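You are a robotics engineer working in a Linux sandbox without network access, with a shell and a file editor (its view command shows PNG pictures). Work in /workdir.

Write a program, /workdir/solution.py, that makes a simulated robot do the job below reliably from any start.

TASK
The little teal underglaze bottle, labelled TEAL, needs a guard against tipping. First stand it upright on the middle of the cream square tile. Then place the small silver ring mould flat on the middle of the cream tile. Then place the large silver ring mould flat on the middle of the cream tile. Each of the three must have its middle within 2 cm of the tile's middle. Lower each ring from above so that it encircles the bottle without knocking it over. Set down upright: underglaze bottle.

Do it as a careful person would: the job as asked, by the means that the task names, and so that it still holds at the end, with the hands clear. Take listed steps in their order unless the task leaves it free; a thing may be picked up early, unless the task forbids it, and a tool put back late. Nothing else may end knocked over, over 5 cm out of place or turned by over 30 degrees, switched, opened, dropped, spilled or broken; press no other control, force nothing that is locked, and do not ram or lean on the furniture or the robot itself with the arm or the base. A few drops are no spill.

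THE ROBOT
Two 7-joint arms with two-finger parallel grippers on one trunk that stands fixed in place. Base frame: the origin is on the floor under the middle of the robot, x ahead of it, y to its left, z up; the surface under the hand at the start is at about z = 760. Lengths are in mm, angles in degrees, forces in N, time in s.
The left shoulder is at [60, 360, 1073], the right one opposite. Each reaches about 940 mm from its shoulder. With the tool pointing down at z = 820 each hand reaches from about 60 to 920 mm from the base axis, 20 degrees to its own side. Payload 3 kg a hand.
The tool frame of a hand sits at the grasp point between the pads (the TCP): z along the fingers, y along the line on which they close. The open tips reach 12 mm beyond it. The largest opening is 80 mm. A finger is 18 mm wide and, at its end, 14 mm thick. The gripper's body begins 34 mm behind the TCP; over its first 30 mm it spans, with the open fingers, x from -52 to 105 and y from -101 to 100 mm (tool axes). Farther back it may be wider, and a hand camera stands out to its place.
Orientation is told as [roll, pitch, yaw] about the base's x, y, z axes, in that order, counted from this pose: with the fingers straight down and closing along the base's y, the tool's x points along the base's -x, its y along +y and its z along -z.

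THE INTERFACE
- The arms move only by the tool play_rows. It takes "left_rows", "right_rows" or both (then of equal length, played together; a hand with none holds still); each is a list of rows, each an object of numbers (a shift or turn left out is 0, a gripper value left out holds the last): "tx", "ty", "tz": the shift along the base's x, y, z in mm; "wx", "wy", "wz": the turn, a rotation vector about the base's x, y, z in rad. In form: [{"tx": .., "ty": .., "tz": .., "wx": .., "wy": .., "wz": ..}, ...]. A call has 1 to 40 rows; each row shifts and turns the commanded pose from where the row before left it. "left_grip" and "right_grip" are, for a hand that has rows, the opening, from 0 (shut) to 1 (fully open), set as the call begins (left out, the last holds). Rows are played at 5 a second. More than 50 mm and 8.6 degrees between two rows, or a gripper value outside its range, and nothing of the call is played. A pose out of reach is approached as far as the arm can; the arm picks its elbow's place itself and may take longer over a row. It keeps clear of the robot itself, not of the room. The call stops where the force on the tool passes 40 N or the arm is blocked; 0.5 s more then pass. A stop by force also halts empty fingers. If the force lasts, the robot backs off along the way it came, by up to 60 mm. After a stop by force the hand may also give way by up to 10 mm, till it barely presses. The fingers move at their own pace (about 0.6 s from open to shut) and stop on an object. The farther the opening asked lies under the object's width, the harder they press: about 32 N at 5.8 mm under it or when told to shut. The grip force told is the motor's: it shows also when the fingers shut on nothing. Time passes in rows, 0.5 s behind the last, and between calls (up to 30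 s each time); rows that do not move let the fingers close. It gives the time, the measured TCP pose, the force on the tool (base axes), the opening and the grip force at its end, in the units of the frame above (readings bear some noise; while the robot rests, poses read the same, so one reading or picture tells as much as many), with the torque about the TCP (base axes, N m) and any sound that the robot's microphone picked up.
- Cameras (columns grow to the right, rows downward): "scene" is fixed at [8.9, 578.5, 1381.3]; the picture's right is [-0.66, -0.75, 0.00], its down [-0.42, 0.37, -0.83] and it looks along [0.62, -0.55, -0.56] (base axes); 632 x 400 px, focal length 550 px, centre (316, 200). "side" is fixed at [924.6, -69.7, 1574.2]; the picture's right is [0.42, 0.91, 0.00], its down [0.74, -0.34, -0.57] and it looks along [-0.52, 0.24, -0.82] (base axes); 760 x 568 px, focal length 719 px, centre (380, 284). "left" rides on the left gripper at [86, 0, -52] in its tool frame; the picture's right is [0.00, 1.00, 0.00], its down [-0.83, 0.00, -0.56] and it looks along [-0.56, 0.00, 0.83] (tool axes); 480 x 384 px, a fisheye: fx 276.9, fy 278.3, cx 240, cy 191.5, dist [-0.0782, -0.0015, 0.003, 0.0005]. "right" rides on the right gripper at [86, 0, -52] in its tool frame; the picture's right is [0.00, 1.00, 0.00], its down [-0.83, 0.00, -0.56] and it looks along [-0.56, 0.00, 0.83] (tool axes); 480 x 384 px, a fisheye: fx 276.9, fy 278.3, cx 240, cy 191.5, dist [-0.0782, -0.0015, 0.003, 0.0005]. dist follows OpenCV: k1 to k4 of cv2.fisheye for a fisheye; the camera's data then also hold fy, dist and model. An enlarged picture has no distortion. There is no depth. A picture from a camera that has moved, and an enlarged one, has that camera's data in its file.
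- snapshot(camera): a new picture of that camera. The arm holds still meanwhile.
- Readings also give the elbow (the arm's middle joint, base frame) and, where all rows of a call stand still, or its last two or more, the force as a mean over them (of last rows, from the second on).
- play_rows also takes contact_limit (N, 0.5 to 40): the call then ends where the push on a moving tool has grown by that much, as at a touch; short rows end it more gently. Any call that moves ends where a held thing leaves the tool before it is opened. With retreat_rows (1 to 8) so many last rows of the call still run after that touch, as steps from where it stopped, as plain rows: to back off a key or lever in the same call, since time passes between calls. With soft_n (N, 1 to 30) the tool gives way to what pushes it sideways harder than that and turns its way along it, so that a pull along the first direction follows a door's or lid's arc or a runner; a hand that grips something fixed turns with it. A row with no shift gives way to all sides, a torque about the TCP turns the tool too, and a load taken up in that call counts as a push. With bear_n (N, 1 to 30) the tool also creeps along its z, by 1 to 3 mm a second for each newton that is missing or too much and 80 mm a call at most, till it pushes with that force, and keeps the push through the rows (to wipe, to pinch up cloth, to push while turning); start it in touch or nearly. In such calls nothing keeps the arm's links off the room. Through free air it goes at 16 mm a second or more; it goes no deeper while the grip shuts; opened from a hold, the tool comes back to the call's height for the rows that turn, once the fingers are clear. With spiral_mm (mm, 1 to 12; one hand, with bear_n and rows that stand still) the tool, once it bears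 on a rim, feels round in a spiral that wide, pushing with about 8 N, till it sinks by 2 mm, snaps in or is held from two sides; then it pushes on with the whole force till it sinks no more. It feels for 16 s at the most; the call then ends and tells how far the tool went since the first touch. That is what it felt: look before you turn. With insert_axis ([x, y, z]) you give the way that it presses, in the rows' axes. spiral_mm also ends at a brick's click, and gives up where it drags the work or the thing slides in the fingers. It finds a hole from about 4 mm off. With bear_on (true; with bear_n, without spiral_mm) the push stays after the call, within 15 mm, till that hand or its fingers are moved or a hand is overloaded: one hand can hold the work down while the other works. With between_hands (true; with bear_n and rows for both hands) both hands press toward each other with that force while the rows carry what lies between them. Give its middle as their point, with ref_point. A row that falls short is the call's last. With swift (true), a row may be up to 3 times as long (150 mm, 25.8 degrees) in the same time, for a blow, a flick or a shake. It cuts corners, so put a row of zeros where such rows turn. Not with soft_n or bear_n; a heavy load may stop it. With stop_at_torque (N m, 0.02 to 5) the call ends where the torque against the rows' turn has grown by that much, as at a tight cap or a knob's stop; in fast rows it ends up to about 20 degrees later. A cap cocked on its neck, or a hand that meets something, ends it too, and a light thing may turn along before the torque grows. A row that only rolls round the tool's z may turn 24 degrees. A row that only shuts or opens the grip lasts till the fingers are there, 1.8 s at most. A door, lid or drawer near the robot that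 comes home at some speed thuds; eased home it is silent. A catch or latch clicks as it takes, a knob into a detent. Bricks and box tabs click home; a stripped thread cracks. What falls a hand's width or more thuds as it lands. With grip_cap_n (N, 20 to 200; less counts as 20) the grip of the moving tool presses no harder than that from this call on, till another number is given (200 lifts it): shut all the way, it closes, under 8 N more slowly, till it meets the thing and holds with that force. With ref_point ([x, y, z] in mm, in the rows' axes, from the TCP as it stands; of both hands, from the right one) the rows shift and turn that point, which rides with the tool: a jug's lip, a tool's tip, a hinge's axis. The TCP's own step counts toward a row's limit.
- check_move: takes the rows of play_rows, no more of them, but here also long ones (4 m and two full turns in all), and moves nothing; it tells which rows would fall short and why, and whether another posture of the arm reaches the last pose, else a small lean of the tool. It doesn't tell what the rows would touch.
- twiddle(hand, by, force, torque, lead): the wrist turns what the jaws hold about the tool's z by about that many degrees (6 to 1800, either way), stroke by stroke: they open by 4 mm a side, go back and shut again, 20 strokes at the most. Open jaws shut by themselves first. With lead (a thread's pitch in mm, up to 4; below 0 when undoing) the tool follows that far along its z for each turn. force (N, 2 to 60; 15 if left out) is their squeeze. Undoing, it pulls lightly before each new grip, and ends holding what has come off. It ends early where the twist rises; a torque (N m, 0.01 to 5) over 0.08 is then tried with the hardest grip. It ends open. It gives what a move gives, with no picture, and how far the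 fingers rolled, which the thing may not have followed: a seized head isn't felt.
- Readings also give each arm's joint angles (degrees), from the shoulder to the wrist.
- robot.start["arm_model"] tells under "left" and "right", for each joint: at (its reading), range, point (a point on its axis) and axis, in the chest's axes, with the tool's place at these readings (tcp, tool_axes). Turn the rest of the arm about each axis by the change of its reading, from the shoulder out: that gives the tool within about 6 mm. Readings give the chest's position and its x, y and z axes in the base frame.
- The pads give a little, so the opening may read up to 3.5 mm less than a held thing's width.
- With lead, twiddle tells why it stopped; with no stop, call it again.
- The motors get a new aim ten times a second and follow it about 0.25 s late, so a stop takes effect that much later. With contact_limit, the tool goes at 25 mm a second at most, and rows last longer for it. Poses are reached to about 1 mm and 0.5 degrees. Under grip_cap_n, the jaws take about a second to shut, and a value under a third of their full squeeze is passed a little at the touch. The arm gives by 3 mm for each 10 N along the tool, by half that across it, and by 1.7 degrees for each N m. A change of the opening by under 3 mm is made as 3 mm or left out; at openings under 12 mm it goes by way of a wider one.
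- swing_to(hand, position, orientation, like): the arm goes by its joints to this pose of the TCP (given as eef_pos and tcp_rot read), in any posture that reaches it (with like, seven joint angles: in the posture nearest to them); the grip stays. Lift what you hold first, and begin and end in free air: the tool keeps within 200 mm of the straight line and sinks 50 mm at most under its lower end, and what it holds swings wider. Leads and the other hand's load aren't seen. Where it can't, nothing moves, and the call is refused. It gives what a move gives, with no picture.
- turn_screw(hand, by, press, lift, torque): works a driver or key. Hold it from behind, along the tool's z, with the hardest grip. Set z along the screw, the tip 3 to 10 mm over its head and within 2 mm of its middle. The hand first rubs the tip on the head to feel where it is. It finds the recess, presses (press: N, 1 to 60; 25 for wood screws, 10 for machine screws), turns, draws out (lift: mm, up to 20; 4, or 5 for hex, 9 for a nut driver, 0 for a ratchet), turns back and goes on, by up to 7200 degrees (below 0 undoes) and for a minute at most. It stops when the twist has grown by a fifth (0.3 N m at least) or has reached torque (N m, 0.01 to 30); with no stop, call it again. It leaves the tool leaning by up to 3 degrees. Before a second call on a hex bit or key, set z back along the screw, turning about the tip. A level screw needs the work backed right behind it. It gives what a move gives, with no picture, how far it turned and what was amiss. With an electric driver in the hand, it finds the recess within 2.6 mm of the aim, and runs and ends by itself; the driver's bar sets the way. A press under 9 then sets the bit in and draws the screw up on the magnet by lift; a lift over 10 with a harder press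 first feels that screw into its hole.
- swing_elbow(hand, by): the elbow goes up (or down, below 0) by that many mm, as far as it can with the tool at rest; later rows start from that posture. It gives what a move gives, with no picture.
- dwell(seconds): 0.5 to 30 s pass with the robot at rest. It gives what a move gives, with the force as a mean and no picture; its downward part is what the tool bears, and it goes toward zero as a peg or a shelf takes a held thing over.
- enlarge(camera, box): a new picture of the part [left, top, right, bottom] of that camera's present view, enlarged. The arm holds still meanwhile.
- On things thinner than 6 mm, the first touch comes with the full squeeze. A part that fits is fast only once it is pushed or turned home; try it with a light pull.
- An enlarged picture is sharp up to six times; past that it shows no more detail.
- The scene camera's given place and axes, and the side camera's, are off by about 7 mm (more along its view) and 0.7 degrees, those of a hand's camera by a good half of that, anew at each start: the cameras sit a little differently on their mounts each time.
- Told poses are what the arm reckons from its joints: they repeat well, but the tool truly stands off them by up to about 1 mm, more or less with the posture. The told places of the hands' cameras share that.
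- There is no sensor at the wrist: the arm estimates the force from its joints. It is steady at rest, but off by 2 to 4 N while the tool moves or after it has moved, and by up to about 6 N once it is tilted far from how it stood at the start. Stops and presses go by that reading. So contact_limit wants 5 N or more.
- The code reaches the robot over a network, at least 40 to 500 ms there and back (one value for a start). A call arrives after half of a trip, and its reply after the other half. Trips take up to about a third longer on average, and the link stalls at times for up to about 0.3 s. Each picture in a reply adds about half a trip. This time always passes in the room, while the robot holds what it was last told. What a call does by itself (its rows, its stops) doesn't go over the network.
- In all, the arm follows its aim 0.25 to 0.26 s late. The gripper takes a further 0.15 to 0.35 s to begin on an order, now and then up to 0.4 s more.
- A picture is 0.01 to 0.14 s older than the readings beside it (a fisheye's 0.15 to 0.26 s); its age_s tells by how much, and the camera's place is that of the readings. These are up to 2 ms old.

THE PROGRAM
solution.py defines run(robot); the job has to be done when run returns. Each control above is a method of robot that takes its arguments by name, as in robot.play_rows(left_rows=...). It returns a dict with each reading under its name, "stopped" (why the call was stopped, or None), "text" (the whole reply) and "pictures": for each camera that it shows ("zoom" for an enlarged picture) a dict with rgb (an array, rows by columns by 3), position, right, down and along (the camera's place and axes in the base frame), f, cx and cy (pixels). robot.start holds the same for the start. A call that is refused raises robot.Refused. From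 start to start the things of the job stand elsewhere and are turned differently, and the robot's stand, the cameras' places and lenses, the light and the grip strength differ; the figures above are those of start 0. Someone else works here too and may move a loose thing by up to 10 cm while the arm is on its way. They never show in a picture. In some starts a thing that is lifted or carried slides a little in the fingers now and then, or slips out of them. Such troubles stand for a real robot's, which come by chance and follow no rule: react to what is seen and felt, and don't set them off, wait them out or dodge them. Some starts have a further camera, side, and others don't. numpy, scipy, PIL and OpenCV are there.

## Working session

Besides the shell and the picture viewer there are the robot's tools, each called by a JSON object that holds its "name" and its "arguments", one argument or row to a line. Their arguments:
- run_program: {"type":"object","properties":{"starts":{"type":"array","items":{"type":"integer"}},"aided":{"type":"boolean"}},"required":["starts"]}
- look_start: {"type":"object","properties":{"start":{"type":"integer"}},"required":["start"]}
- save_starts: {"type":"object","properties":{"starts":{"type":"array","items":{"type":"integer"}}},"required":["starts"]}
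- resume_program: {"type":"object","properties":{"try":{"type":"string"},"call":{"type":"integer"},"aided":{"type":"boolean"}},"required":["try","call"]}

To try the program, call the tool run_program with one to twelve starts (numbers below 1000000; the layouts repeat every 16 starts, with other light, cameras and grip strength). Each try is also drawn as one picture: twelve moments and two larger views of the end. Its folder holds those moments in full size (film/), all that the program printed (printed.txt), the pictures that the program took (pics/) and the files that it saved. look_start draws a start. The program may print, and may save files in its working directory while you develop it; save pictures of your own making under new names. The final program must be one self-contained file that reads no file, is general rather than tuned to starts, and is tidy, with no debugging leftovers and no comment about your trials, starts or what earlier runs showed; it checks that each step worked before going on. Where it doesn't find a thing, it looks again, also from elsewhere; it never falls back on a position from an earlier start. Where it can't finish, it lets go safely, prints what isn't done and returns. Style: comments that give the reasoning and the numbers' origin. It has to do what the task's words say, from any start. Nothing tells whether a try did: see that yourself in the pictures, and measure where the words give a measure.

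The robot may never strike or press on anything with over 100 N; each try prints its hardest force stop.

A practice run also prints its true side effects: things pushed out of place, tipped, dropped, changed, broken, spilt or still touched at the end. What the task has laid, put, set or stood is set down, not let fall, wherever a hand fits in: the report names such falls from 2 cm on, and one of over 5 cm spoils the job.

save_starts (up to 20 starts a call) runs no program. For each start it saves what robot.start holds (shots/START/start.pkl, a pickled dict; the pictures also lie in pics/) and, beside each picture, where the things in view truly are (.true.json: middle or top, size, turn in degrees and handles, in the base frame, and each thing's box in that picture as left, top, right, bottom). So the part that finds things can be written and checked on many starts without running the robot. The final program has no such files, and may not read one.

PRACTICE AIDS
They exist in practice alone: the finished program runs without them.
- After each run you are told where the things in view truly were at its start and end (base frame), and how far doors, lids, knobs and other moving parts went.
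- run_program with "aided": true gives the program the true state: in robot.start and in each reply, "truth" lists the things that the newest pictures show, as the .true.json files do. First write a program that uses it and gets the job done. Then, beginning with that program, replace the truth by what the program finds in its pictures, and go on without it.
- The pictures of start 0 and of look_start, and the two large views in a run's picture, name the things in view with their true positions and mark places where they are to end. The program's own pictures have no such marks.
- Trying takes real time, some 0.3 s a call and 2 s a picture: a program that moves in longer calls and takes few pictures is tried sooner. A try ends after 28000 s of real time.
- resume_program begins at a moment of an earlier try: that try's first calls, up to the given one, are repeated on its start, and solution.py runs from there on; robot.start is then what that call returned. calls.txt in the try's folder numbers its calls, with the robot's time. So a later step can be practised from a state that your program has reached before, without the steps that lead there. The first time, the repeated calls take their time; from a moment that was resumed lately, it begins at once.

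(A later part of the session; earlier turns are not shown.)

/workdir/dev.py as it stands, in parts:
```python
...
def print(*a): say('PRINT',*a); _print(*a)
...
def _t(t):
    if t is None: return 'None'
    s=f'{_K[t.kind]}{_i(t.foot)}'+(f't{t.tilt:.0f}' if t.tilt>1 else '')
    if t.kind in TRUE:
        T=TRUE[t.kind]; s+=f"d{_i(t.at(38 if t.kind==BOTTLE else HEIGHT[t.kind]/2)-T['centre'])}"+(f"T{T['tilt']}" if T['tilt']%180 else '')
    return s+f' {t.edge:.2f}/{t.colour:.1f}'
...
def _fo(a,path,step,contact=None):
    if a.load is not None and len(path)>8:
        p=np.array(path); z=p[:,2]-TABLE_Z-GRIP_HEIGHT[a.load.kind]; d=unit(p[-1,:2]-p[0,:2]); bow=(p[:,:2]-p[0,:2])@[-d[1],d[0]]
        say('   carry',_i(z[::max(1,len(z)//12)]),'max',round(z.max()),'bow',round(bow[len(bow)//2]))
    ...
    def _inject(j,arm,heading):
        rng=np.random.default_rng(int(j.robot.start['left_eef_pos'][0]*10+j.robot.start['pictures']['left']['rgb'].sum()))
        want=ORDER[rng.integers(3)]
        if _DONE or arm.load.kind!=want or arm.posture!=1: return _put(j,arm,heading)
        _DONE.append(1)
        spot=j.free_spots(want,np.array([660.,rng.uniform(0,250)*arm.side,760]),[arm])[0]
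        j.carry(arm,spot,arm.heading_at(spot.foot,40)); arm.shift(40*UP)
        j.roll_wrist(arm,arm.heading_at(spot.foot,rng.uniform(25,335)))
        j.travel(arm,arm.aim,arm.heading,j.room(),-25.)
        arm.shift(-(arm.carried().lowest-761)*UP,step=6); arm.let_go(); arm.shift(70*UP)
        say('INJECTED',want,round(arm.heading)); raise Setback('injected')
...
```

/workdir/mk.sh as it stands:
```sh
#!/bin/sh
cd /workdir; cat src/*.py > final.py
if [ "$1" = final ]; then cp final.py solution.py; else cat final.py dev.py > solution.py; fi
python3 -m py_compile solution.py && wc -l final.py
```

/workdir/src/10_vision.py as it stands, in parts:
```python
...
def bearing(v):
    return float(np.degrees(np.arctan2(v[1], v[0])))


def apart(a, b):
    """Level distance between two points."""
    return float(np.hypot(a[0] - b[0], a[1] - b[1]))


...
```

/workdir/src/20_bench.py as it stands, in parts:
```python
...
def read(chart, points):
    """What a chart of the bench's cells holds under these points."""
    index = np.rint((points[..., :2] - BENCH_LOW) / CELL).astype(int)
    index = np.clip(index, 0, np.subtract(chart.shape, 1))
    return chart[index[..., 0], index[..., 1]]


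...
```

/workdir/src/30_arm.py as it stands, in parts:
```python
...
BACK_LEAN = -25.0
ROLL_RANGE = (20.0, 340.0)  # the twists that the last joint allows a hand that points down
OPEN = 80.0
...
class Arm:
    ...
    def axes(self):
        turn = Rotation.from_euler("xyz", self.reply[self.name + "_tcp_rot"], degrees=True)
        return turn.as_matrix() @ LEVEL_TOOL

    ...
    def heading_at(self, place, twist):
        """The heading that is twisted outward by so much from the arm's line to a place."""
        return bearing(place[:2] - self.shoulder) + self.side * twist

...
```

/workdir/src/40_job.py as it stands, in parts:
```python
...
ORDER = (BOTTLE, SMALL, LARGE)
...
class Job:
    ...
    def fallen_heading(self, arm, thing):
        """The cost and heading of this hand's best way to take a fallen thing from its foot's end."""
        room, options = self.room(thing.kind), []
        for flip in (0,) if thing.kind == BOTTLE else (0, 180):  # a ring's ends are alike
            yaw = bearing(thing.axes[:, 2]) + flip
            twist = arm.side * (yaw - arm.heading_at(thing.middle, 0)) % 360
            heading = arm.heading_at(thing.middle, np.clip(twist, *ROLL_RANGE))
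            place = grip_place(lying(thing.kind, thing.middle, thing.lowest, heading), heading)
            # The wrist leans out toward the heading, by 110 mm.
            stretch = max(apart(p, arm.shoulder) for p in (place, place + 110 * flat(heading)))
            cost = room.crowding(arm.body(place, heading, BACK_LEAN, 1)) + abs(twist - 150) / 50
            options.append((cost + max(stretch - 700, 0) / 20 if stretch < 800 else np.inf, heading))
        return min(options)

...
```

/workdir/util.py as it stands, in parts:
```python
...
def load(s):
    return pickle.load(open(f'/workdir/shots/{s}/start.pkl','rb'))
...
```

```bash
cd /workdir && sed -n 290,550p src/40_job.py; python3 -c "
import pickle
s=pickle.load(open('shots/0/start.pkl','rb'))
for h in ('left','right'):
    m=s['arm_model'][h]
    print(h, m.keys() if isinstance(m,dict) else type(m))
    print(m)
"
```

```text
            path[:, :3] += bow * sideways
            safe = [pose[2] + room.lift(self.moving_points(arm, pose)) for pose in path]
            if arm.load is not None:
                path[1:-1, 2] = TABLE_Z
            path[:, 2] = np.maximum(path[:, 2], ndimage.maximum_filter1d(safe, 3))
            near_edge = np.maximum(90 - read(self.bench.from_edge, path), 0)
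            stretch = max(apart(pose, arm.shoulder) for pose in path)
            return np.mean(path[:, 2] + near_edge) + abs(bow) / 20 + max(stretch - 780, 0), path

        bows = [0] if arm.load is None else [bow for bow in range(-90, 91, 30) if abs(bow) <= length / 3]
        arm.follow(min(map(bowed, bows), key=lambda option: option[0])[1], step)

    @staticmethod
    def moving_points(arm, pose):
        points = arm.body(pose[:3], *pose[3:], arm.posture)
        if arm.load is None:
            return points
        load = arm.carried(pose[:3], tool_axes(*pose[3:]))
        return np.vstack([points, load.foot, load.rims])

    def look_closely(self, arm, kinds, heading):
        """Measure things that stand in one place. Returns whether all of them were there.

        From just behind and above, their sides show too. Should that view fail,
        one from nearer has other shadows and reflections.
        """
        thing = self.things[kinds[-1]]
        for behind in (60, 20):
            place = thing.foot - behind * flat(heading)
            self.travel(arm, [*place[:2], LOOK_Z], heading, self.room(), step=35)
            view = arm.look(thing.middle, 90)
            kinds = [kind for kind in kinds if not self.confirm(view, kind, slack=5)]
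            if not kinds:
                return True
        return False

    def seek(self, arm, kind, heading):
        """Make sure of a thing that the survey found."""
        rough = self.things[kind]
        if not self.look_closely(arm, [kind], heading):
            self.doubted.append(rough)
            raise Setback(f"the {kind} is not where I saw it")

    def pick(self, arm, kind, heading):
        # It may be moved while the hand comes, so look once more at the last moment.
        room = self.room(*self.nested(self.things[kind]))
        hover = grip_place(self.things[kind], heading) + 45 * UP
        self.travel(arm, hover - 20 * flat(heading), heading, room)
        if not self.confirm(arm.look(self.things[kind].at(HEIGHT[kind]), 70), kind):
            raise Setback(f"the {kind} is no longer where I saw it")
        self.travel(arm, grip_place(self.things[kind], heading) + 45 * UP, heading, room)
        self.take(arm, kind)

    def take(self, arm, kind):
        """Go down round the thing under the hand, grip it and lift it clear."""
        self.set_down.discard(kind)
        if not arm.shift(grip_place(self.things[kind], arm.heading) - arm.aim, step=6, contact=8):
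            raise Setback(f"the hand met something on its way down to the {kind}")
        arm.grip(0)
        thing = self.things.pop(kind)
        self.measured.discard(kind)
        arm.hold(thing)
        gripped = arm.load
        if not arm.holding:
            raise Setback(f"the jaws missed the {kind}")
        # Lift until it is seen to be clear: it may stay behind and slide in the fingers.
        for _ in range(4):
            lift = self.room().lift(arm.carried().rims)
            if lift < 4:
                break
            arm.shift(lift * UP, step=10)
            self.check_load(arm)
            if np.linalg.norm(arm.load.middle - gripped.middle) > MOST_SLIDE[kind]:
                self.lower(arm, thing.lowest)
                self.release(arm)
                raise Setback(f"the {kind} slid too far in the fingers")

    def carry(self, arm, goal, heading):
        """Bring the load over the goal, as upright as the hand can lean and as low as is safe."""
        axis = arm.load.axes[:, 2]
        lean = float(np.clip(bearing((-axis[2], axis[0])), *LEAN_RANGE))
        place = goal.middle - arm.carried(np.zeros(3), tool_axes(heading, lean)).middle
        room = self.room()
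        place[2] += room.lift(self.moving_points(arm, np.array([*place, heading, lean])))
        self.travel(arm, place, heading, room, lean)

    def aim_at_goal(self, arm, heading):
        """Carry the load over its goal, and centre it on what the camera sees past it."""
        kind = arm.load.kind
        for attempt in range(4):
            self.carry(arm, self.goal(kind), heading)
            view = self.check_load(arm)
            hidden = dict(bottle=arm.carried(), lowest=FINGER_SLOPE) if kind == BOTTLE else {}
            seen = all([self.confirm(view, guide, **hidden) for guide in self.guides(kind)])
            # Hand and bottle may hide most of the tile; a look from a step back then has to do.
            if not seen and (kind != BOTTLE or attempt == 0):
                self.find_goal_again(arm, kind)
            elif arm.carried().tilt < 6 and self.room().lift(arm.carried().rims) < 12:
                arm.shift((self.goal(kind).middle - arm.carried().middle) * [1, 1, 0], step=5)
                return
        raise Setback(f"I can't line the {kind} up with its place")

    def find_goal_again(self, arm, kind):
        """Step back and look for what may have been moved by up to 100 mm."""
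        around = self.things[TILE].foot[:2]
        self.travel(arm, arm.aim - 130 * flat(arm.heading), arm.heading, self.room(), arm.lean)
        views = [arm.look()]
        earlier = ORDER[:ORDER.index(kind)]
        last_seen = dict(self.things)
        for other in (TILE, *earlier):
            self.find(views, other, around - 130, around + 130)
        ready = TILE in self.things and all(self.in_place(other) for other in earlier)
        self.things = {**last_seen, **self.things}
        if not ready:
            raise Setback(f"the place for the {kind} has changed")

    @staticmethod
    def lower(arm, level):
        """Lower the load until it stands. Returns how far above this level that seems to be."""
        def gap():
            return arm.carried().lowest - level

        # The force reading drifts by up to 4 N, so an early stop has to come twice to count.
        # A stop takes effect 6 mm late: aim just past the level, and then on in short steps.
        for _ in range(6):
            before = gap()
            touched = not arm.shift(-(max(before, 0) + 3) * UP, step=5, contact=6)
            touched |= arm.position[2] - arm.aim[2] > 1.3  # held up by more than a pose's error
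            if not arm.holding:
                raise Setback(f"the {arm.load.kind} left the hand")
            if touched and (gap() < 3 or gap() > before - 3) or gap() < -7:
                break
        return gap()

    def put(self, arm, heading):
        """Set the load down at its goal; let go only once it is felt to stand on the tile."""
        kind = arm.load.kind
        for _ in range(3):
            self.aim_at_goal(arm, heading)
            # A load that slid stands early. One that is caught on another stands 32 mm up or more.
            if self.lower(arm, TILE_Z) < 15:
                break
        else:
            raise Setback(f"the {kind} does not go down to the tile")
        self.release(arm)
        self.set_down.add(kind)
        self.tries[kind] += 1
        self.look_closely(arm, (TILE, *ORDER[:ORDER.index(kind) + 1]), heading)

    def put_aside(self, arm, spot, heading):
        self.carry(arm, spot, heading)
        self.lower(arm, TABLE_Z)
        self.release(arm)

    def release(self, arm):
        """Let go, and draw the fingers back and up from the thing."""
        if arm.holding:
            foot = arm.carried().foot
            self.things[arm.load.kind] = standing(arm.load.kind, foot,
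                                                  support(self.things.get(TILE), foot))
        arm.let_go()
        arm.shift(45 * UP - 15 * flat(arm.heading), step=10)

    def move(self, plan):
        arm, kind = plan.arm, plan.kind
        if np.isinf(plan.cost):
            raise Setback(f"I can't reach the {kind} and its place")
        arm.take_posture(plan.posture)
        self.seek(arm, kind, plan.pick_heading)
        if plan.spot is not None:
            self.pick(arm, kind, plan.pick_heading)
            self.put_aside(arm, plan.spot, plan.put_heading)
        elif not self.in_place(kind):  # it may have lacked only this close look
            self.pick(arm, kind, plan.pick_heading)
            self.put(arm, plan.put_heading)

    def roll_wrist(self, arm, heading):
        """Turn the hand to any heading, which it can only do while it points straight down."""
        for stage in (arm.heading, heading):
            self.travel(arm, arm.aim, stage, self.room(), lean=0.0)

    def stand_up(self, kind):
        """Take a fallen thing along its axis, turn it upright and set it down near by."""
        thing = self.things[kind]
        arm = min(self.arms, key=lambda arm: self.fallen_heading(arm, thing)[0])
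        if np.isinf(self.fallen_heading(arm, thing)[0]):
            raise Setback(f"I can't reach the fallen {kind}")
        self.seek(arm, kind, arm.heading_at(thing.foot, 40))
        thing = self.things[kind]
        heading = self.fallen_heading(arm, thing)[1]
        # The closing jaws bring it in line with themselves.
        thing = self.things[kind] = lying(kind, thing.middle, thing.lowest, heading)
        self.roll_wrist(arm, heading)
        self.travel(arm, grip_place(thing, heading) + 70 * UP, heading, self.room(), BACK_LEAN)
        self.take(arm, kind)
        self.clear(arm)

    def advance(self):
        """Make the next move toward the first open step."""
        fallen = [kind for kind in ORDER if kind in self.things and self.things[kind].fallen]
        if fallen:
            self.stand_up(fallen[0])
        else:
            self.move(self.next_move(self.open_steps()[0]))

    def clear(self, arm):
        """Get the hand empty and back to rest, whatever state a step left it in."""
        if arm.posture and arm.lean < 5:
            if not arm.holding:
                self.release(arm)
            self.roll_wrist(arm, arm.heading_at(arm.aim, 40))
        if arm.holding:
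            room = self.room()
            spots = self.free_spots(arm.load.kind, arm.carried().foot, [arm])[:20]
            options = [(*self.best_heading(arm, arm.posture, spot, room), spot) for spot in spots]
            if options:
                _, heading, spot = min(options, key=lambda option: round(option[0] / 3))
                self.put_aside(arm, spot, heading)
            else:
                self.lower(arm, TABLE_Z)
        if arm.width < OPEN - 3:
            self.release(arm)
        arm.load = None
        if arm.aim[2] < LOOK_Z:
            arm.shift((LOOK_Z - arm.aim[2]) * UP, step=20)
        arm.rest()


def run(robot):
    job = Job(robot)
    setbacks = 0
    for _ in range(MOST_ROUNDS):
        try:
            for arm in job.arms:
                job.clear(arm)
            for arm in job.arms:
                if arm.mount is None:
                    arm.measure_camera()
                    arm.rest()
            # After each setback in a row, look from somewhat different places.
            job.survey(40 * flat(110 * setbacks)[:2] * (setbacks > 0))
            if not job.open_steps():
                print("Done: the bottle stands on the tile inside both rings.")
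                return
            job.advance()
            setbacks = 0
        except (Setback, robot.Refused) as setback:
            print(f"Looking again: {setback}.")
            setbacks += 1
            if setbacks > 6:
                break
    for arm in 2 * job.arms:  # a second go, should the first be stopped
        with suppress(Setback, robot.Refused):
            job.clear(arm)
    print("Not done: " + ", ".join(job.open_steps()) + ".")
left dict_keys(['at', 'range', 'point', 'axis', 'slides', 'tcp', 'tool_axes'])
{'at': [-1.19, -4.21, -0.17, 123.75, -0.02, 60.44, -1.37], 'range': [[-164.0, 164.0], [-99.0, 99.0], [-164.0, 164.0], [6.0, 174.0], [-164.0, 164.0], [-33.0, 179.0], [-209.0, 119.0]], 'point': [[60.0, 360.0, 0.0], [60.0, 360.0, 0.0], [36.8, 359.5, 315.1], [119.1, 361.5, 321.2], [493.7, 370.3, 203.6], [493.7, 370.3, 203.6], [581.7, 372.4, 96.7]], 'axis': [[0.0, 0.0, -1.0], [-0.0208, 0.9998, 0.0], [0.0733, 0.0015, -0.9973], [-0.0237, 0.9997, -0.0002], [-0.8698, -0.0205, 0.4931], [-0.0236, 0.9997, 0.0001], [-0.0003, -0.0001, 1.0]], 'slides': [False, False, False, False, False, False, False], 'tcp': [581.8, 372.4, -3.3], 'tool_axes': [[-1.0, 0.0004, -0.0003], [0.0004, 1.0, 0.0001], [0.0003, 0.0001, -1.0]]}
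right dict_keys(['at', 'range', 'point', 'axis', 'slides', 'tcp', 'tool_axes'])
{'at': [15.96, -6.42, 5.43, 140.94, 0.84, 45.43, 20.76], 'range': [[-164.0, 164.0], [-99.0, 99.0], [-164.0, 164.0], [6.0, 174.0], [-164.0, 164.0], [-33.0, 179.0], [-209.0, 119.0]], 'point': [[60.0, -360.0, 0.0], [60.0, -360.0, 0.0], [26.0, -369.7, 314.0], [102.4, -339.8, 323.2], [411.9, -221.1, 112.6], [411.9, -221.1, 112.6], [494.3, -189.9, 5.7]], 'axis': [[0.0, 0.0, 1.0], [-0.2749, 0.9615, 0.0], [-0.1075, -0.0307, 0.9937], [-0.3642, 0.9313, -0.0106], [0.6665, 0.2526, -0.7014], [-0.3546, 0.935, -0.0001], [0.0005, 0.0, -1.0]], 'slides': [False, False, False, False, False, False, False], 'tcp': [494.3, -189.9, -94.3], 'tool_axes': [[-1.0, -0.0001, -0.0005], [-0.0001, 1.0, 0.0], [0.0005, 0.0, -1.0]]}
```

```bash
cd /workdir && python3 - <<'E'
import re
p='src/30_arm.py'; s=open(p).read()
s=s.replace("ROLL_RANGE = (20.0, 340.0)  # the twists that the last joint allows a hand that points down",
"ROLL_RANGE = (-10.0, 280.0)  # twists of a hand that points down, 20 short of the last joint's stops")
open(p,'w').write(s)
p='src/40_job.py'; s=open(p).read()
s=s.replace("twist = arm.side * (yaw - arm.heading_at(thing.middle, 0)) % 360","twist = (arm.side * (yaw - arm.heading_at(thing.middle, 0)) + 45) % 360 - 45")
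open(p,'w').write(s)
p='dev.py'; s=open(p).read()
s=s.replace("rng.uniform(25,335)","rng.uniform(-5,275)")
s=s.replace("T=TRUE[t.kind]; s+=","T=TRUE[t.kind]; s+=(f'y{bearing(t.axes[:,2]):.0f}' if t.fallen else '')+")
open(p,'w').write(s)
E
./mk.sh; cat summ.py; ls runs | tail -12
```

```text
1423 final.py
import sys,glob,re,os
for d in sorted(glob.glob(f'runs/{sys.argv[1]}*'),key=lambda d:int(d.split('start')[1])):
    f=d+'/full.txt'
    if not os.path.exists(f): print(d,'no log'); continue
    L=open(f).read().splitlines(); out=[]
    for l in L:
        bad=any(k in l for k in('Looking','!!','NOT','Not done','Error','sound'))
        if l.startswith('mount') and 'None' in l: bad=True
        if 'stop:' in l and 'touch' not in l: bad=True
        m=re.search(r'in \[(-?\d+),(-?\d+),(-?\d+)\]',l)
        if m:
            x,y,z=map(int,m.groups())
            if abs(x-5)>4 or abs(y)>3 or min(abs(z+27),abs(z+45))>4: bad=True
        if l.startswith('move'):
            if float(re.search(r'cost (\S+)',l).group(1))>8 or not l.endswith('None'): bad=True
        elif 'survey' in l:
            if l.count('|')<3: bad=True
            for e in re.findall(r'd\[(-?\d+),(-?\d+),(-?\d+)\]',l):
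                if max(abs(int(v)) for v in e)>6: bad=True
        else:
            for e in re.findall(r'd\[(-?\d+),(-?\d+),(-?\d+)\]',l):
                if max(abs(int(v)) for v in e)>4: bad=True
        m=re.search(r'gap (\S+)',l)
        if m and not -2.5<float(m.group(1))<3: bad=True
        if bad: out.append(l[:190])
    print('==',d,sum(l.startswith('move') for l in L),'moves',L[-1][:16]); print('\n'.join(out[:int(sys.argv[2]) if len(sys.argv)>2 else 14]))
015_start55
015_start56
015_start57
016_start44
016_start51
016_start56
016_start58
016_start59
016_start60
016_start61
016_start62
016_start63
```

{"name": "run_program", "arguments": {
  "starts": [64,65,67,68],
  "aided": true
}}

```text
start 64: the program crashed; ended at 264 s after 123 calls; force stops 0; side effects: ring mould is still touched; picture: runs/017_start64/film.png
truly, at the start (base frame, mm): underglaze bottle middle [600.0, 120.0, 798.0], turned 180.0 degrees; bisque tile face top [613.0, -81.0, 769.0], turned -72.0 degrees; small ring mould middle [539.0, 39.0, 776.0], turned -45.0 degrees; bisque tile middle [613.0, -81.0, 764.0], turned -68.0 degrees; large ring mould middle [586.0, 363.0, 776.0], turned -52.0 degrees; bottle cap middle [600.0, 120.0, 829.0], turned 180.0 degrees; stirring stick middle [829.0, 270.0, 853.0], turned -177.0 degrees; glaze jar lid middle [830.0, 420.0, 844.0], turned -90.0 degrees; glaze brush middle [821.0, 280.0, 854.0], turned -174.0 degrees; calliper leg middle [579.0, -347.0, 766.0], turned to 0.0 degrees (shut 0.0, open 60.0); glaze jar middle [830.0, 420.0, 804.0], turned -90.0 degrees; unfired clay bowl middle [870.0, -150.0, 787.0], turned -180.0 degrees; brush beaker middle [850.0, 280.0, 808.0], turned -180.0 degrees; calliper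 wing nut middle [505.0, -370.0, 774.0], turned to 0.0 degrees (shut 0.0, open 180.0); wooden callipers middle [593.0, -388.0, 769.0], turned -180.0 degrees; banding wheel top middle [860.0, 60.0, 817.0], turned to 0.0 degrees (shut 0.0, open 360.0)
truly, at the end (base frame, mm): underglaze bottle middle [613.0, -85.0, 807.0], turned 165.0 degrees; bisque tile face top [613.0, -81.0, 769.0], turned -72.0 degrees; small ring mould middle [613.0, -84.0, 785.0], turned -46.0 degrees; bisque tile middle [613.0, -81.0, 764.0], turned -68.0 degrees; large ring mould middle [669.0, 210.0, 834.0], turned -67.0 degrees; stirring stick middle [829.0, 270.0, 853.0], turned -177.0 degrees; glaze brush middle [821.0, 280.0, 854.0], turned -174.0 degrees; brush beaker middle [850.0, 280.0, 808.0], turned -180.0 degrees; banding wheel top middle [860.0, 60.0, 817.0], turned to 0.0 degrees (shut 0.0, open 360.0); banding wheel middle [860.0, 60.0, 781.0], turned 180.0 degrees; glaze jar lid middle [830.0, 420.0, 844.0], turned -90.0 degrees; glaze jar middle [830.0, 420.0, 804.0], turned -90.0 degrees; bottle cap middle [613.0, -85.0, 838.0], turned 165.0 degrees; calliper wing nut middle [505.0, -370.0, 774.0], turned to 0.0 degrees (shut 0.0, open 180.0); rubber stamp middle [560.0, -550.0, 795.0], turned -90.0 degrees; tapered wooden rib middle [974.0, 142.0, 772.0], turned -163.0 degrees
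truly, parts that move: calliper leg turns from 0 (shut) to 60 (open) degrees: 0 at the start, 0 to 0 on the way, 0 at the end; calliper wing nut turns from 0 (shut) to 180 (open) degrees: 0 at the start, 0 to 0 on the way, 0 at the end; banding wheel top turns from 0 (shut) to 360 (open) degrees: 0 at the start, 0 to 0 on the way, 0 at the end; ink pad lid turns from 0 (shut) to 150 (open) degrees: -0 at the start, -0 to -0 on the way, -0 at the end
solution.py:39: RuntimeWarning: invalid value encountered in divide
  return v / np.linalg.norm(v, axis=-1, keepdims=True)
Traceback (most recent call last):
  File "solution.py", line 1489, in run
    try: _run(_R(robot))
         ~~~~^^^^^^^^^^^
  File "solution.py", line 1413, in run
    job.advance()
    ~~~~~~~~~~~^^
  File "solution.py", line 1372, in advance
    self.move(self.next_move(self.open_steps()[0]))
    ~~~~~~~~~^^^^^^^^^^^^^^^^^^^^^^^^^^^^^^^^^^^^^^
  File "solution.py", line 1463, in g
    r=f(self,*a,**k)
  File "solution.py", line 1343, in move
    self.put(arm, plan.put_heading)
    ~~~~~~~~^^^^^^^^^^^^^^^^^^^^^^^
  File "solution.py", line 1502, in _inject
    j.roll_wrist(arm,arm.heading_at(spot.foot,rng.uniform(-5,275)))
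    ~~~~~~~~~~~~^^^^^^^^^^^^^^^^^^^^^^^^^^^^^^^^^^^^^^^^^^^^^^^^^^^
  File "solution.py", line 1348, in roll_wrist
    self.travel(arm, arm.aim, stage, self.room(), lean=0.0)
    ~~~~~~~~~~~^^^^^^^^^^^^^^^^^^^^^^^^^^^^^^^^^^^^^^^^^^^^
  File "solution.py", line 1179, in travel
    arm.follow(min(map(bowed, bows), key=lambda option: option[0])[1], step)
    ~~~~~~~~~~^^^^^^^^^^^^^^^^^^^^^^^^^^^^^^^^^^^^^^^^^^^^^^^^^^^^^^^^^^^^^^
  File "solution.py", line 1462, in g
    if before: before(self,*a,**k)
               ~~~~~~^^^^^^^^^^^^^
  File "solution.py", line 1484, in _fo
    say('   carry',_i(z[::max(1,len(z)//12)]),'max',round(z.max()),'bow',round(bow[len(bow)//2]))
                                                                         ~~~~~^^^^^^^^^^^^^^^^^^
ValueError: cannot convert float NaN to integer

start 65: the program crashed; ended at 159 s after 85 calls; force stops 0; side effects: ring mould is still touched; picture: runs/017_start65/film.png
truly, at the start (base frame, mm): underglaze bottle middle [650.0, 70.0, 798.0], turned 180.0 degrees; bisque tile face top [555.0, 107.0, 769.0], turned -88.0 degrees; small ring mould middle [632.0, -188.0, 776.0], turned -87.0 degrees; bisque tile middle [555.0, 107.0, 764.0], turned -84.0 degrees; large ring mould middle [720.0, 231.0, 776.0], turned 154.0 degrees; calliper leg middle [629.0, -397.0, 766.0], turned to 0.0 degrees (shut 0.0, open 60.0); calliper wing nut middle [555.0, -420.0, 774.0], turned to 0.0 degrees (shut 0.0, open 180.0); bottle cap middle [650.0, 70.0, 829.0], turned 180.0 degrees; wooden callipers middle [643.0, -438.0, 769.0], turned 180.0 degrees; unfired clay bowl middle [920.0, -200.0, 787.0], turned 180.0 degrees; wine glass middle [820.0, -510.0, 857.0], turned 180.0 degrees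; lid middle [950.0, -410.0, 1047.0], turned -100.0 degrees; banding wheel top middle [910.0, 10.0, 817.0], turned to 0.0 degrees (shut 0.0, open 360.0); glaze jar lid middle [880.0, 370.0, 844.0], turned -90.0 degrees; white wine bottle middle [950.0, -410.0, 908.0], turned -100.0 degrees; rubber stamp middle [610.0, -600.0, 795.0], turned -90.0 degrees
truly, at the end (base frame, mm): underglaze bottle middle [554.0, 108.0, 807.0], turned 179.0 degrees; bisque tile face top [555.0, 107.0, 769.0], turned -88.0 degrees; small ring mould middle [651.0, -130.0, 834.0], turned -83.0 degrees; bisque tile middle [555.0, 107.0, 764.0], turned -84.0 degrees; large ring mould middle [720.0, 231.0, 776.0], turned 154.0 degrees; bottle cap middle [554.0, 108.0, 838.0], turned 179.0 degrees; calliper leg middle [629.0, -397.0, 766.0], turned to 0.0 degrees (shut 0.0, open 60.0); unfired clay bowl middle [920.0, -200.0, 787.0], turned 180.0 degrees; banding wheel top middle [910.0, 10.0, 817.0], turned to 0.0 degrees (shut 0.0, open 360.0); banding wheel middle [910.0, 10.0, 781.0], turned 180.0 degrees; calliper wing nut middle [555.0, -420.0, 774.0], turned to 0.0 degrees (shut 0.0, open 180.0); wooden callipers middle [643.0, -438.0, 769.0], turned 180.0 degrees; white wine bottle middle [950.0, -410.0, 908.0], turned -100.0 degrees; stirring stick middle [879.0, 220.0, 853.0], turned -177.0 degrees; wine glass middle [820.0, -510.0, 857.0], turned 180.0 degrees; glaze brush middle [871.0, 230.0, 854.0], turned -174.0 degrees
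truly, parts that move: calliper leg turns from 0 (shut) to 60 (open) degrees: 0 at the start, 0 to 0 on the way, 0 at the end; calliper wing nut turns from 0 (shut) to 180 (open) degrees: 0 at the start, 0 to 0 on the way, 0 at the end; banding wheel top turns from 0 (shut) to 360 (open) degrees: 0 at the start, 0 to 0 on the way, 0 at the end; ink pad lid turns from 0 (shut) to 150 (open) degrees: -0 at the start, -0 to -0 on the way, -0 at the end
solution.py:39: RuntimeWarning: invalid value encountered in divide
  return v / np.linalg.norm(v, axis=-1, keepdims=True)
Traceback (most recent call last):
  File "solution.py", line 1489, in run
    try: _run(_R(robot))
         ~~~~^^^^^^^^^^^
  File "solution.py", line 1413, in run
    job.advance()
    ~~~~~~~~~~~^^
  File "solution.py", line 1372, in advance
    self.move(self.next_move(self.open_steps()[0]))
    ~~~~~~~~~^^^^^^^^^^^^^^^^^^^^^^^^^^^^^^^^^^^^^^
  File "solution.py", line 1463, in g
    r=f(self,*a,**k)
  File "solution.py", line 1343, in move
    self.put(arm, plan.put_heading)
    ~~~~~~~~^^^^^^^^^^^^^^^^^^^^^^^
  File "solution.py", line 1502, in _inject
    j.roll_wrist(arm,arm.heading_at(spot.foot,rng.uniform(-5,275)))
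    ~~~~~~~~~~~~^^^^^^^^^^^^^^^^^^^^^^^^^^^^^^^^^^^^^^^^^^^^^^^^^^^
  File "solution.py", line 1348, in roll_wrist
    self.travel(arm, arm.aim, stage, self.room(), lean=0.0)
    ~~~~~~~~~~~^^^^^^^^^^^^^^^^^^^^^^^^^^^^^^^^^^^^^^^^^^^^
  File "solution.py", line 1179, in travel
    arm.follow(min(map(bowed, bows), key=lambda option: option[0])[1], step)
    ~~~~~~~~~~^^^^^^^^^^^^^^^^^^^^^^^^^^^^^^^^^^^^^^^^^^^^^^^^^^^^^^^^^^^^^^
  File "solution.py", line 1462, in g
    if before: before(self,*a,**k)
               ~~~~~~^^^^^^^^^^^^^
  File "solution.py", line 1484, in _fo
    say('   carry',_i(z[::max(1,len(z)//12)]),'max',round(z.max()),'bow',round(bow[len(bow)//2]))
                                                                         ~~~~~^^^^^^^^^^^^^^^^^^
ValueError: cannot convert float NaN to integer

start 67: the program crashed; ended at 186 s after 86 calls; force stops 0; side effects: ring mould is still touched; picture: runs/017_start67/film.png
truly, at the start (base frame, mm): underglaze bottle middle [600.0, 70.0, 798.0], turned 180.0 degrees; bisque tile face top [596.0, -62.0, 769.0], turned 133.0 degrees; small ring mould middle [622.0, -303.0, 776.0], turned -73.0 degrees; bisque tile middle [596.0, -62.0, 764.0], turned 137.0 degrees; large ring mould middle [626.0, 287.0, 776.0], turned -101.0 degrees; bottle cap middle [600.0, 70.0, 829.0], turned 180.0 degrees; calliper leg middle [579.0, -397.0, 766.0], turned to 0.0 degrees (shut 0.0, open 60.0); wine glass middle [770.0, -510.0, 857.0], turned 180.0 degrees; unfired clay bowl middle [870.0, -200.0, 787.0], turned 180.0 degrees; white wine bottle middle [900.0, -410.0, 908.0], turned -100.0 degrees; calliper wing nut middle [505.0, -420.0, 774.0], turned to 0.0 degrees (shut 0.0, open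 180.0); wooden callipers middle [593.0, -438.0, 769.0], turned 180.0 degrees; stirring stick middle [829.0, 220.0, 853.0], turned -177.0 degrees; glaze brush middle [821.0, 230.0, 854.0], turned -174.0 degrees; banding wheel top middle [860.0, 10.0, 817.0], turned to 0.0 degrees (shut 0.0, open 360.0); brush beaker middle [850.0, 230.0, 808.0], turned 180.0 degrees
truly, at the end (base frame, mm): underglaze bottle middle [598.0, -65.0, 807.0], turned 170.0 degrees; bisque tile face top [596.0, -62.0, 769.0], turned 133.0 degrees; small ring mould middle [670.0, 72.0, 893.0], turned -34.0 degrees; bisque tile middle [596.0, -62.0, 764.0], turned 137.0 degrees; large ring mould middle [626.0, 287.0, 776.0], turned -101.0 degrees; bottle cap middle [598.0, -65.0, 838.0], turned 170.0 degrees; banding wheel top middle [860.0, 10.0, 817.0], turned to 0.0 degrees (shut 0.0, open 360.0); stirring stick middle [829.0, 220.0, 853.0], turned -177.0 degrees; glaze brush middle [821.0, 230.0, 854.0], turned -174.0 degrees; banding wheel middle [860.0, 10.0, 781.0], turned 180.0 degrees; brush beaker middle [850.0, 230.0, 808.0], turned 180.0 degrees; tapered wooden rib middle [974.0, 91.0, 772.0], turned -163.0 degrees; bamboo box middle [979.0, 95.0, 776.0], turned -168.0 degrees; rounded wooden rib middle [979.0, 92.0, 767.0], turned -172.0 degrees; glaze jar lid middle [830.0, 370.0, 844.0], turned -90.0 degrees; glaze jar middle [830.0, 370.0, 804.0], turned -90.0 degrees
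truly, parts that move: calliper leg turns from 0 (shut) to 60 (open) degrees: 0 at the start, 0 to 0 on the way, 0 at the end; calliper wing nut turns from 0 (shut) to 180 (open) degrees: 0 at the start, 0 to 0 on the way, 0 at the end; banding wheel top turns from 0 (shut) to 360 (open) degrees: 0 at the start, 0 to 0 on the way, 0 at the end; ink pad lid turns from 0 (shut) to 150 (open) degrees: -0 at the start, -0 to -0 on the way, -0 at the end
solution.py:39: RuntimeWarning: invalid value encountered in divide
  return v / np.linalg.norm(v, axis=-1, keepdims=True)
Traceback (most recent call last):
  File "solution.py", line 1489, in run
    try: _run(_R(robot))
         ~~~~^^^^^^^^^^^
  File "solution.py", line 1413, in run
    job.advance()
    ~~~~~~~~~~~^^
  File "solution.py", line 1372, in advance
    self.move(self.next_move(self.open_steps()[0]))
    ~~~~~~~~~^^^^^^^^^^^^^^^^^^^^^^^^^^^^^^^^^^^^^^
  File "solution.py", line 1463, in g
    r=f(self,*a,**k)
  File "solution.py", line 1343, in move
    self.put(arm, plan.put_heading)
    ~~~~~~~~^^^^^^^^^^^^^^^^^^^^^^^
  File "solution.py", line 1502, in _inject
    j.roll_wrist(arm,arm.heading_at(spot.foot,rng.uniform(-5,275)))
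    ~~~~~~~~~~~~^^^^^^^^^^^^^^^^^^^^^^^^^^^^^^^^^^^^^^^^^^^^^^^^^^^
  File "solution.py", line 1348, in roll_wrist
    self.travel(arm, arm.aim, stage, self.room(), lean=0.0)
    ~~~~~~~~~~~^^^^^^^^^^^^^^^^^^^^^^^^^^^^^^^^^^^^^^^^^^^^
  File "solution.py", line 1179, in travel
    arm.follow(min(map(bowed, bows), key=lambda option: option[0])[1], step)
    ~~~~~~~~~~^^^^^^^^^^^^^^^^^^^^^^^^^^^^^^^^^^^^^^^^^^^^^^^^^^^^^^^^^^^^^^
  File "solution.py", line 1462, in g
    if before: before(self,*a,**k)
               ~~~~~~^^^^^^^^^^^^^
  File "solution.py", line 1484, in _fo
    say('   carry',_i(z[::max(1,len(z)//12)]),'max',round(z.max()),'bow',round(bow[len(bow)//2]))
                                                                         ~~~~~^^^^^^^^^^^^^^^^^^
ValueError: cannot convert float NaN to integer

start 68: the program crashed; ended at 262 s after 123 calls; force stops 0; side effects: ring mould is still touched; picture: runs/017_start68/film.png
truly, at the start (base frame, mm): underglaze bottle middle [650.0, 120.0, 798.0], turned 180.0 degrees; bisque tile face top [656.0, 2.0, 769.0], turned -135.0 degrees; small ring mould middle [569.0, -238.0, 776.0], turned -110.0 degrees; bisque tile middle [656.0, 2.0, 764.0], turned -131.0 degrees; large ring mould middle [558.0, 200.0, 776.0], turned 70.0 degrees; calliper leg middle [629.0, -347.0, 766.0], turned to 0.0 degrees (shut 0.0, open 60.0); bottle cap middle [650.0, 120.0, 829.0], turned 180.0 degrees; calliper wing nut middle [555.0, -370.0, 774.0], turned to 0.0 degrees (shut 0.0, open 180.0); wooden callipers middle [643.0, -388.0, 769.0], turned 180.0 degrees; wine glass middle [820.0, -460.0, 857.0], turned 180.0 degrees; white wine bottle middle [950.0, -360.0, 908.0], turned -100.0 degrees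; unfired clay bowl middle [920.0, -150.0, 787.0], turned 180.0 degrees; rubber stamp middle [610.0, -550.0, 795.0], turned -90.0 degrees; wine glass middle [940.0, -540.0, 857.0], turned 180.0 degrees; banding wheel top middle [910.0, 60.0, 817.0], turned to 0.0 degrees (shut 0.0, open 360.0)
truly, at the end (base frame, mm): underglaze bottle middle [656.0, 4.0, 807.0], turned 172.0 degrees; bisque tile face top [656.0, 2.0, 769.0], turned -135.0 degrees; small ring mould middle [656.0, 4.0, 785.0], turned -92.0 degrees; bisque tile middle [656.0, 2.0, 764.0], turned -131.0 degrees; large ring mould middle [730.0, 150.0, 873.0], turned 70.0 degrees; bottle cap middle [656.0, 4.0, 838.0], turned 172.0 degrees; stirring stick middle [879.0, 270.0, 853.0], turned -177.0 degrees; glaze brush middle [871.0, 280.0, 854.0], turned -174.0 degrees; banding wheel top middle [910.0, 60.0, 817.0], turned to 0.0 degrees (shut 0.0, open 360.0); brush beaker middle [900.0, 280.0, 808.0], turned 180.0 degrees; banding wheel middle [910.0, 60.0, 781.0], turned 180.0 degrees; calliper wing nut middle [555.0, -370.0, 774.0], turned to 0.0 degrees (shut 0.0, open 180.0); glaze jar lid middle [880.0, 420.0, 844.0], turned -90.0 degrees; tapered wooden rib middle [1024.0, 141.0, 772.0], turned -163.0 degrees; bamboo box middle [1029.0, 145.0, 776.0], turned -168.0 degrees; glaze jar middle [880.0, 420.0, 804.0], turned -90.0 degrees
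truly, parts that move: calliper leg turns from 0 (shut) to 60 (open) degrees: 0 at the start, 0 to 0 on the way, 0 at the end; calliper wing nut turns from 0 (shut) to 180 (open) degrees: 0 at the start, 0 to 0 on the way, 0 at the end; banding wheel top turns from 0 (shut) to 360 (open) degrees: 0 at the start, 0 to 0 on the way, 0 at the end; ink pad lid turns from 0 (shut) to 150 (open) degrees: -0 at the start, -0 to -0 on the way, -0 at the end
solution.py:39: RuntimeWarning: invalid value encountered in divide
  return v / np.linalg.norm(v, axis=-1, keepdims=True)
Traceback (most recent call last):
  File "solution.py", line 1489, in run
    try: _run(_R(robot))
         ~~~~^^^^^^^^^^^
  File "solution.py", line 1413, in run
    job.advance()
    ~~~~~~~~~~~^^
  File "solution.py", line 1372, in advance
    self.move(self.next_move(self.open_steps()[0]))
    ~~~~~~~~~^^^^^^^^^^^^^^^^^^^^^^^^^^^^^^^^^^^^^^
  File "solution.py", line 1463, in g
    r=f(self,*a,**k)
  File "solution.py", line 1343, in move
    self.put(arm, plan.put_heading)
    ~~~~~~~~^^^^^^^^^^^^^^^^^^^^^^^
  File "solution.py", line 1502, in _inject
    j.roll_wrist(arm,arm.heading_at(spot.foot,rng.uniform(-5,275)))
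    ~~~~~~~~~~~~^^^^^^^^^^^^^^^^^^^^^^^^^^^^^^^^^^^^^^^^^^^^^^^^^^^
  File "solution.py", line 1348, in roll_wrist
    self.travel(arm, arm.aim, stage, self.room(), lean=0.0)
    ~~~~~~~~~~~^^^^^^^^^^^^^^^^^^^^^^^^^^^^^^^^^^^^^^^^^^^^
  File "solution.py", line 1179, in travel
    arm.follow(min(map(bowed, bows), key=lambda option: option[0])[1], step)
    ~~~~~~~~~~^^^^^^^^^^^^^^^^^^^^^^^^^^^^^^^^^^^^^^^^^^^^^^^^^^^^^^^^^^^^^^
  File "solution.py", line 1462, in g
    if before: before(self,*a,**k)
               ~~~~~~^^^^^^^^^^^^^
  File "solution.py", line 1484, in _fo
    say('   carry',_i(z[::max(1,len(z)//12)]),'max',round(z.max()),'bow',round(bow[len(bow)//2]))
                                                                         ~~~~~^^^^^^^^^^^^^^^^^^
ValueError: cannot convert float NaN to integer
```

```bash
cd /workdir && python3 - <<'E'
p='dev.py'; s=open(p).read()
s=s.replace("if a.load is not None and len(path)>8:","if a.load is not None and len(path)>8 and apart(path[0],path[-1])>1:")
s=s.replace("want=ORDER[rng.integers(3)]","want=ORDER[rng.choice(3,p=[.7,.2,.1])]")
open(p,'w').write(s)
E
./mk.sh
```

```text
1423 final.py
```

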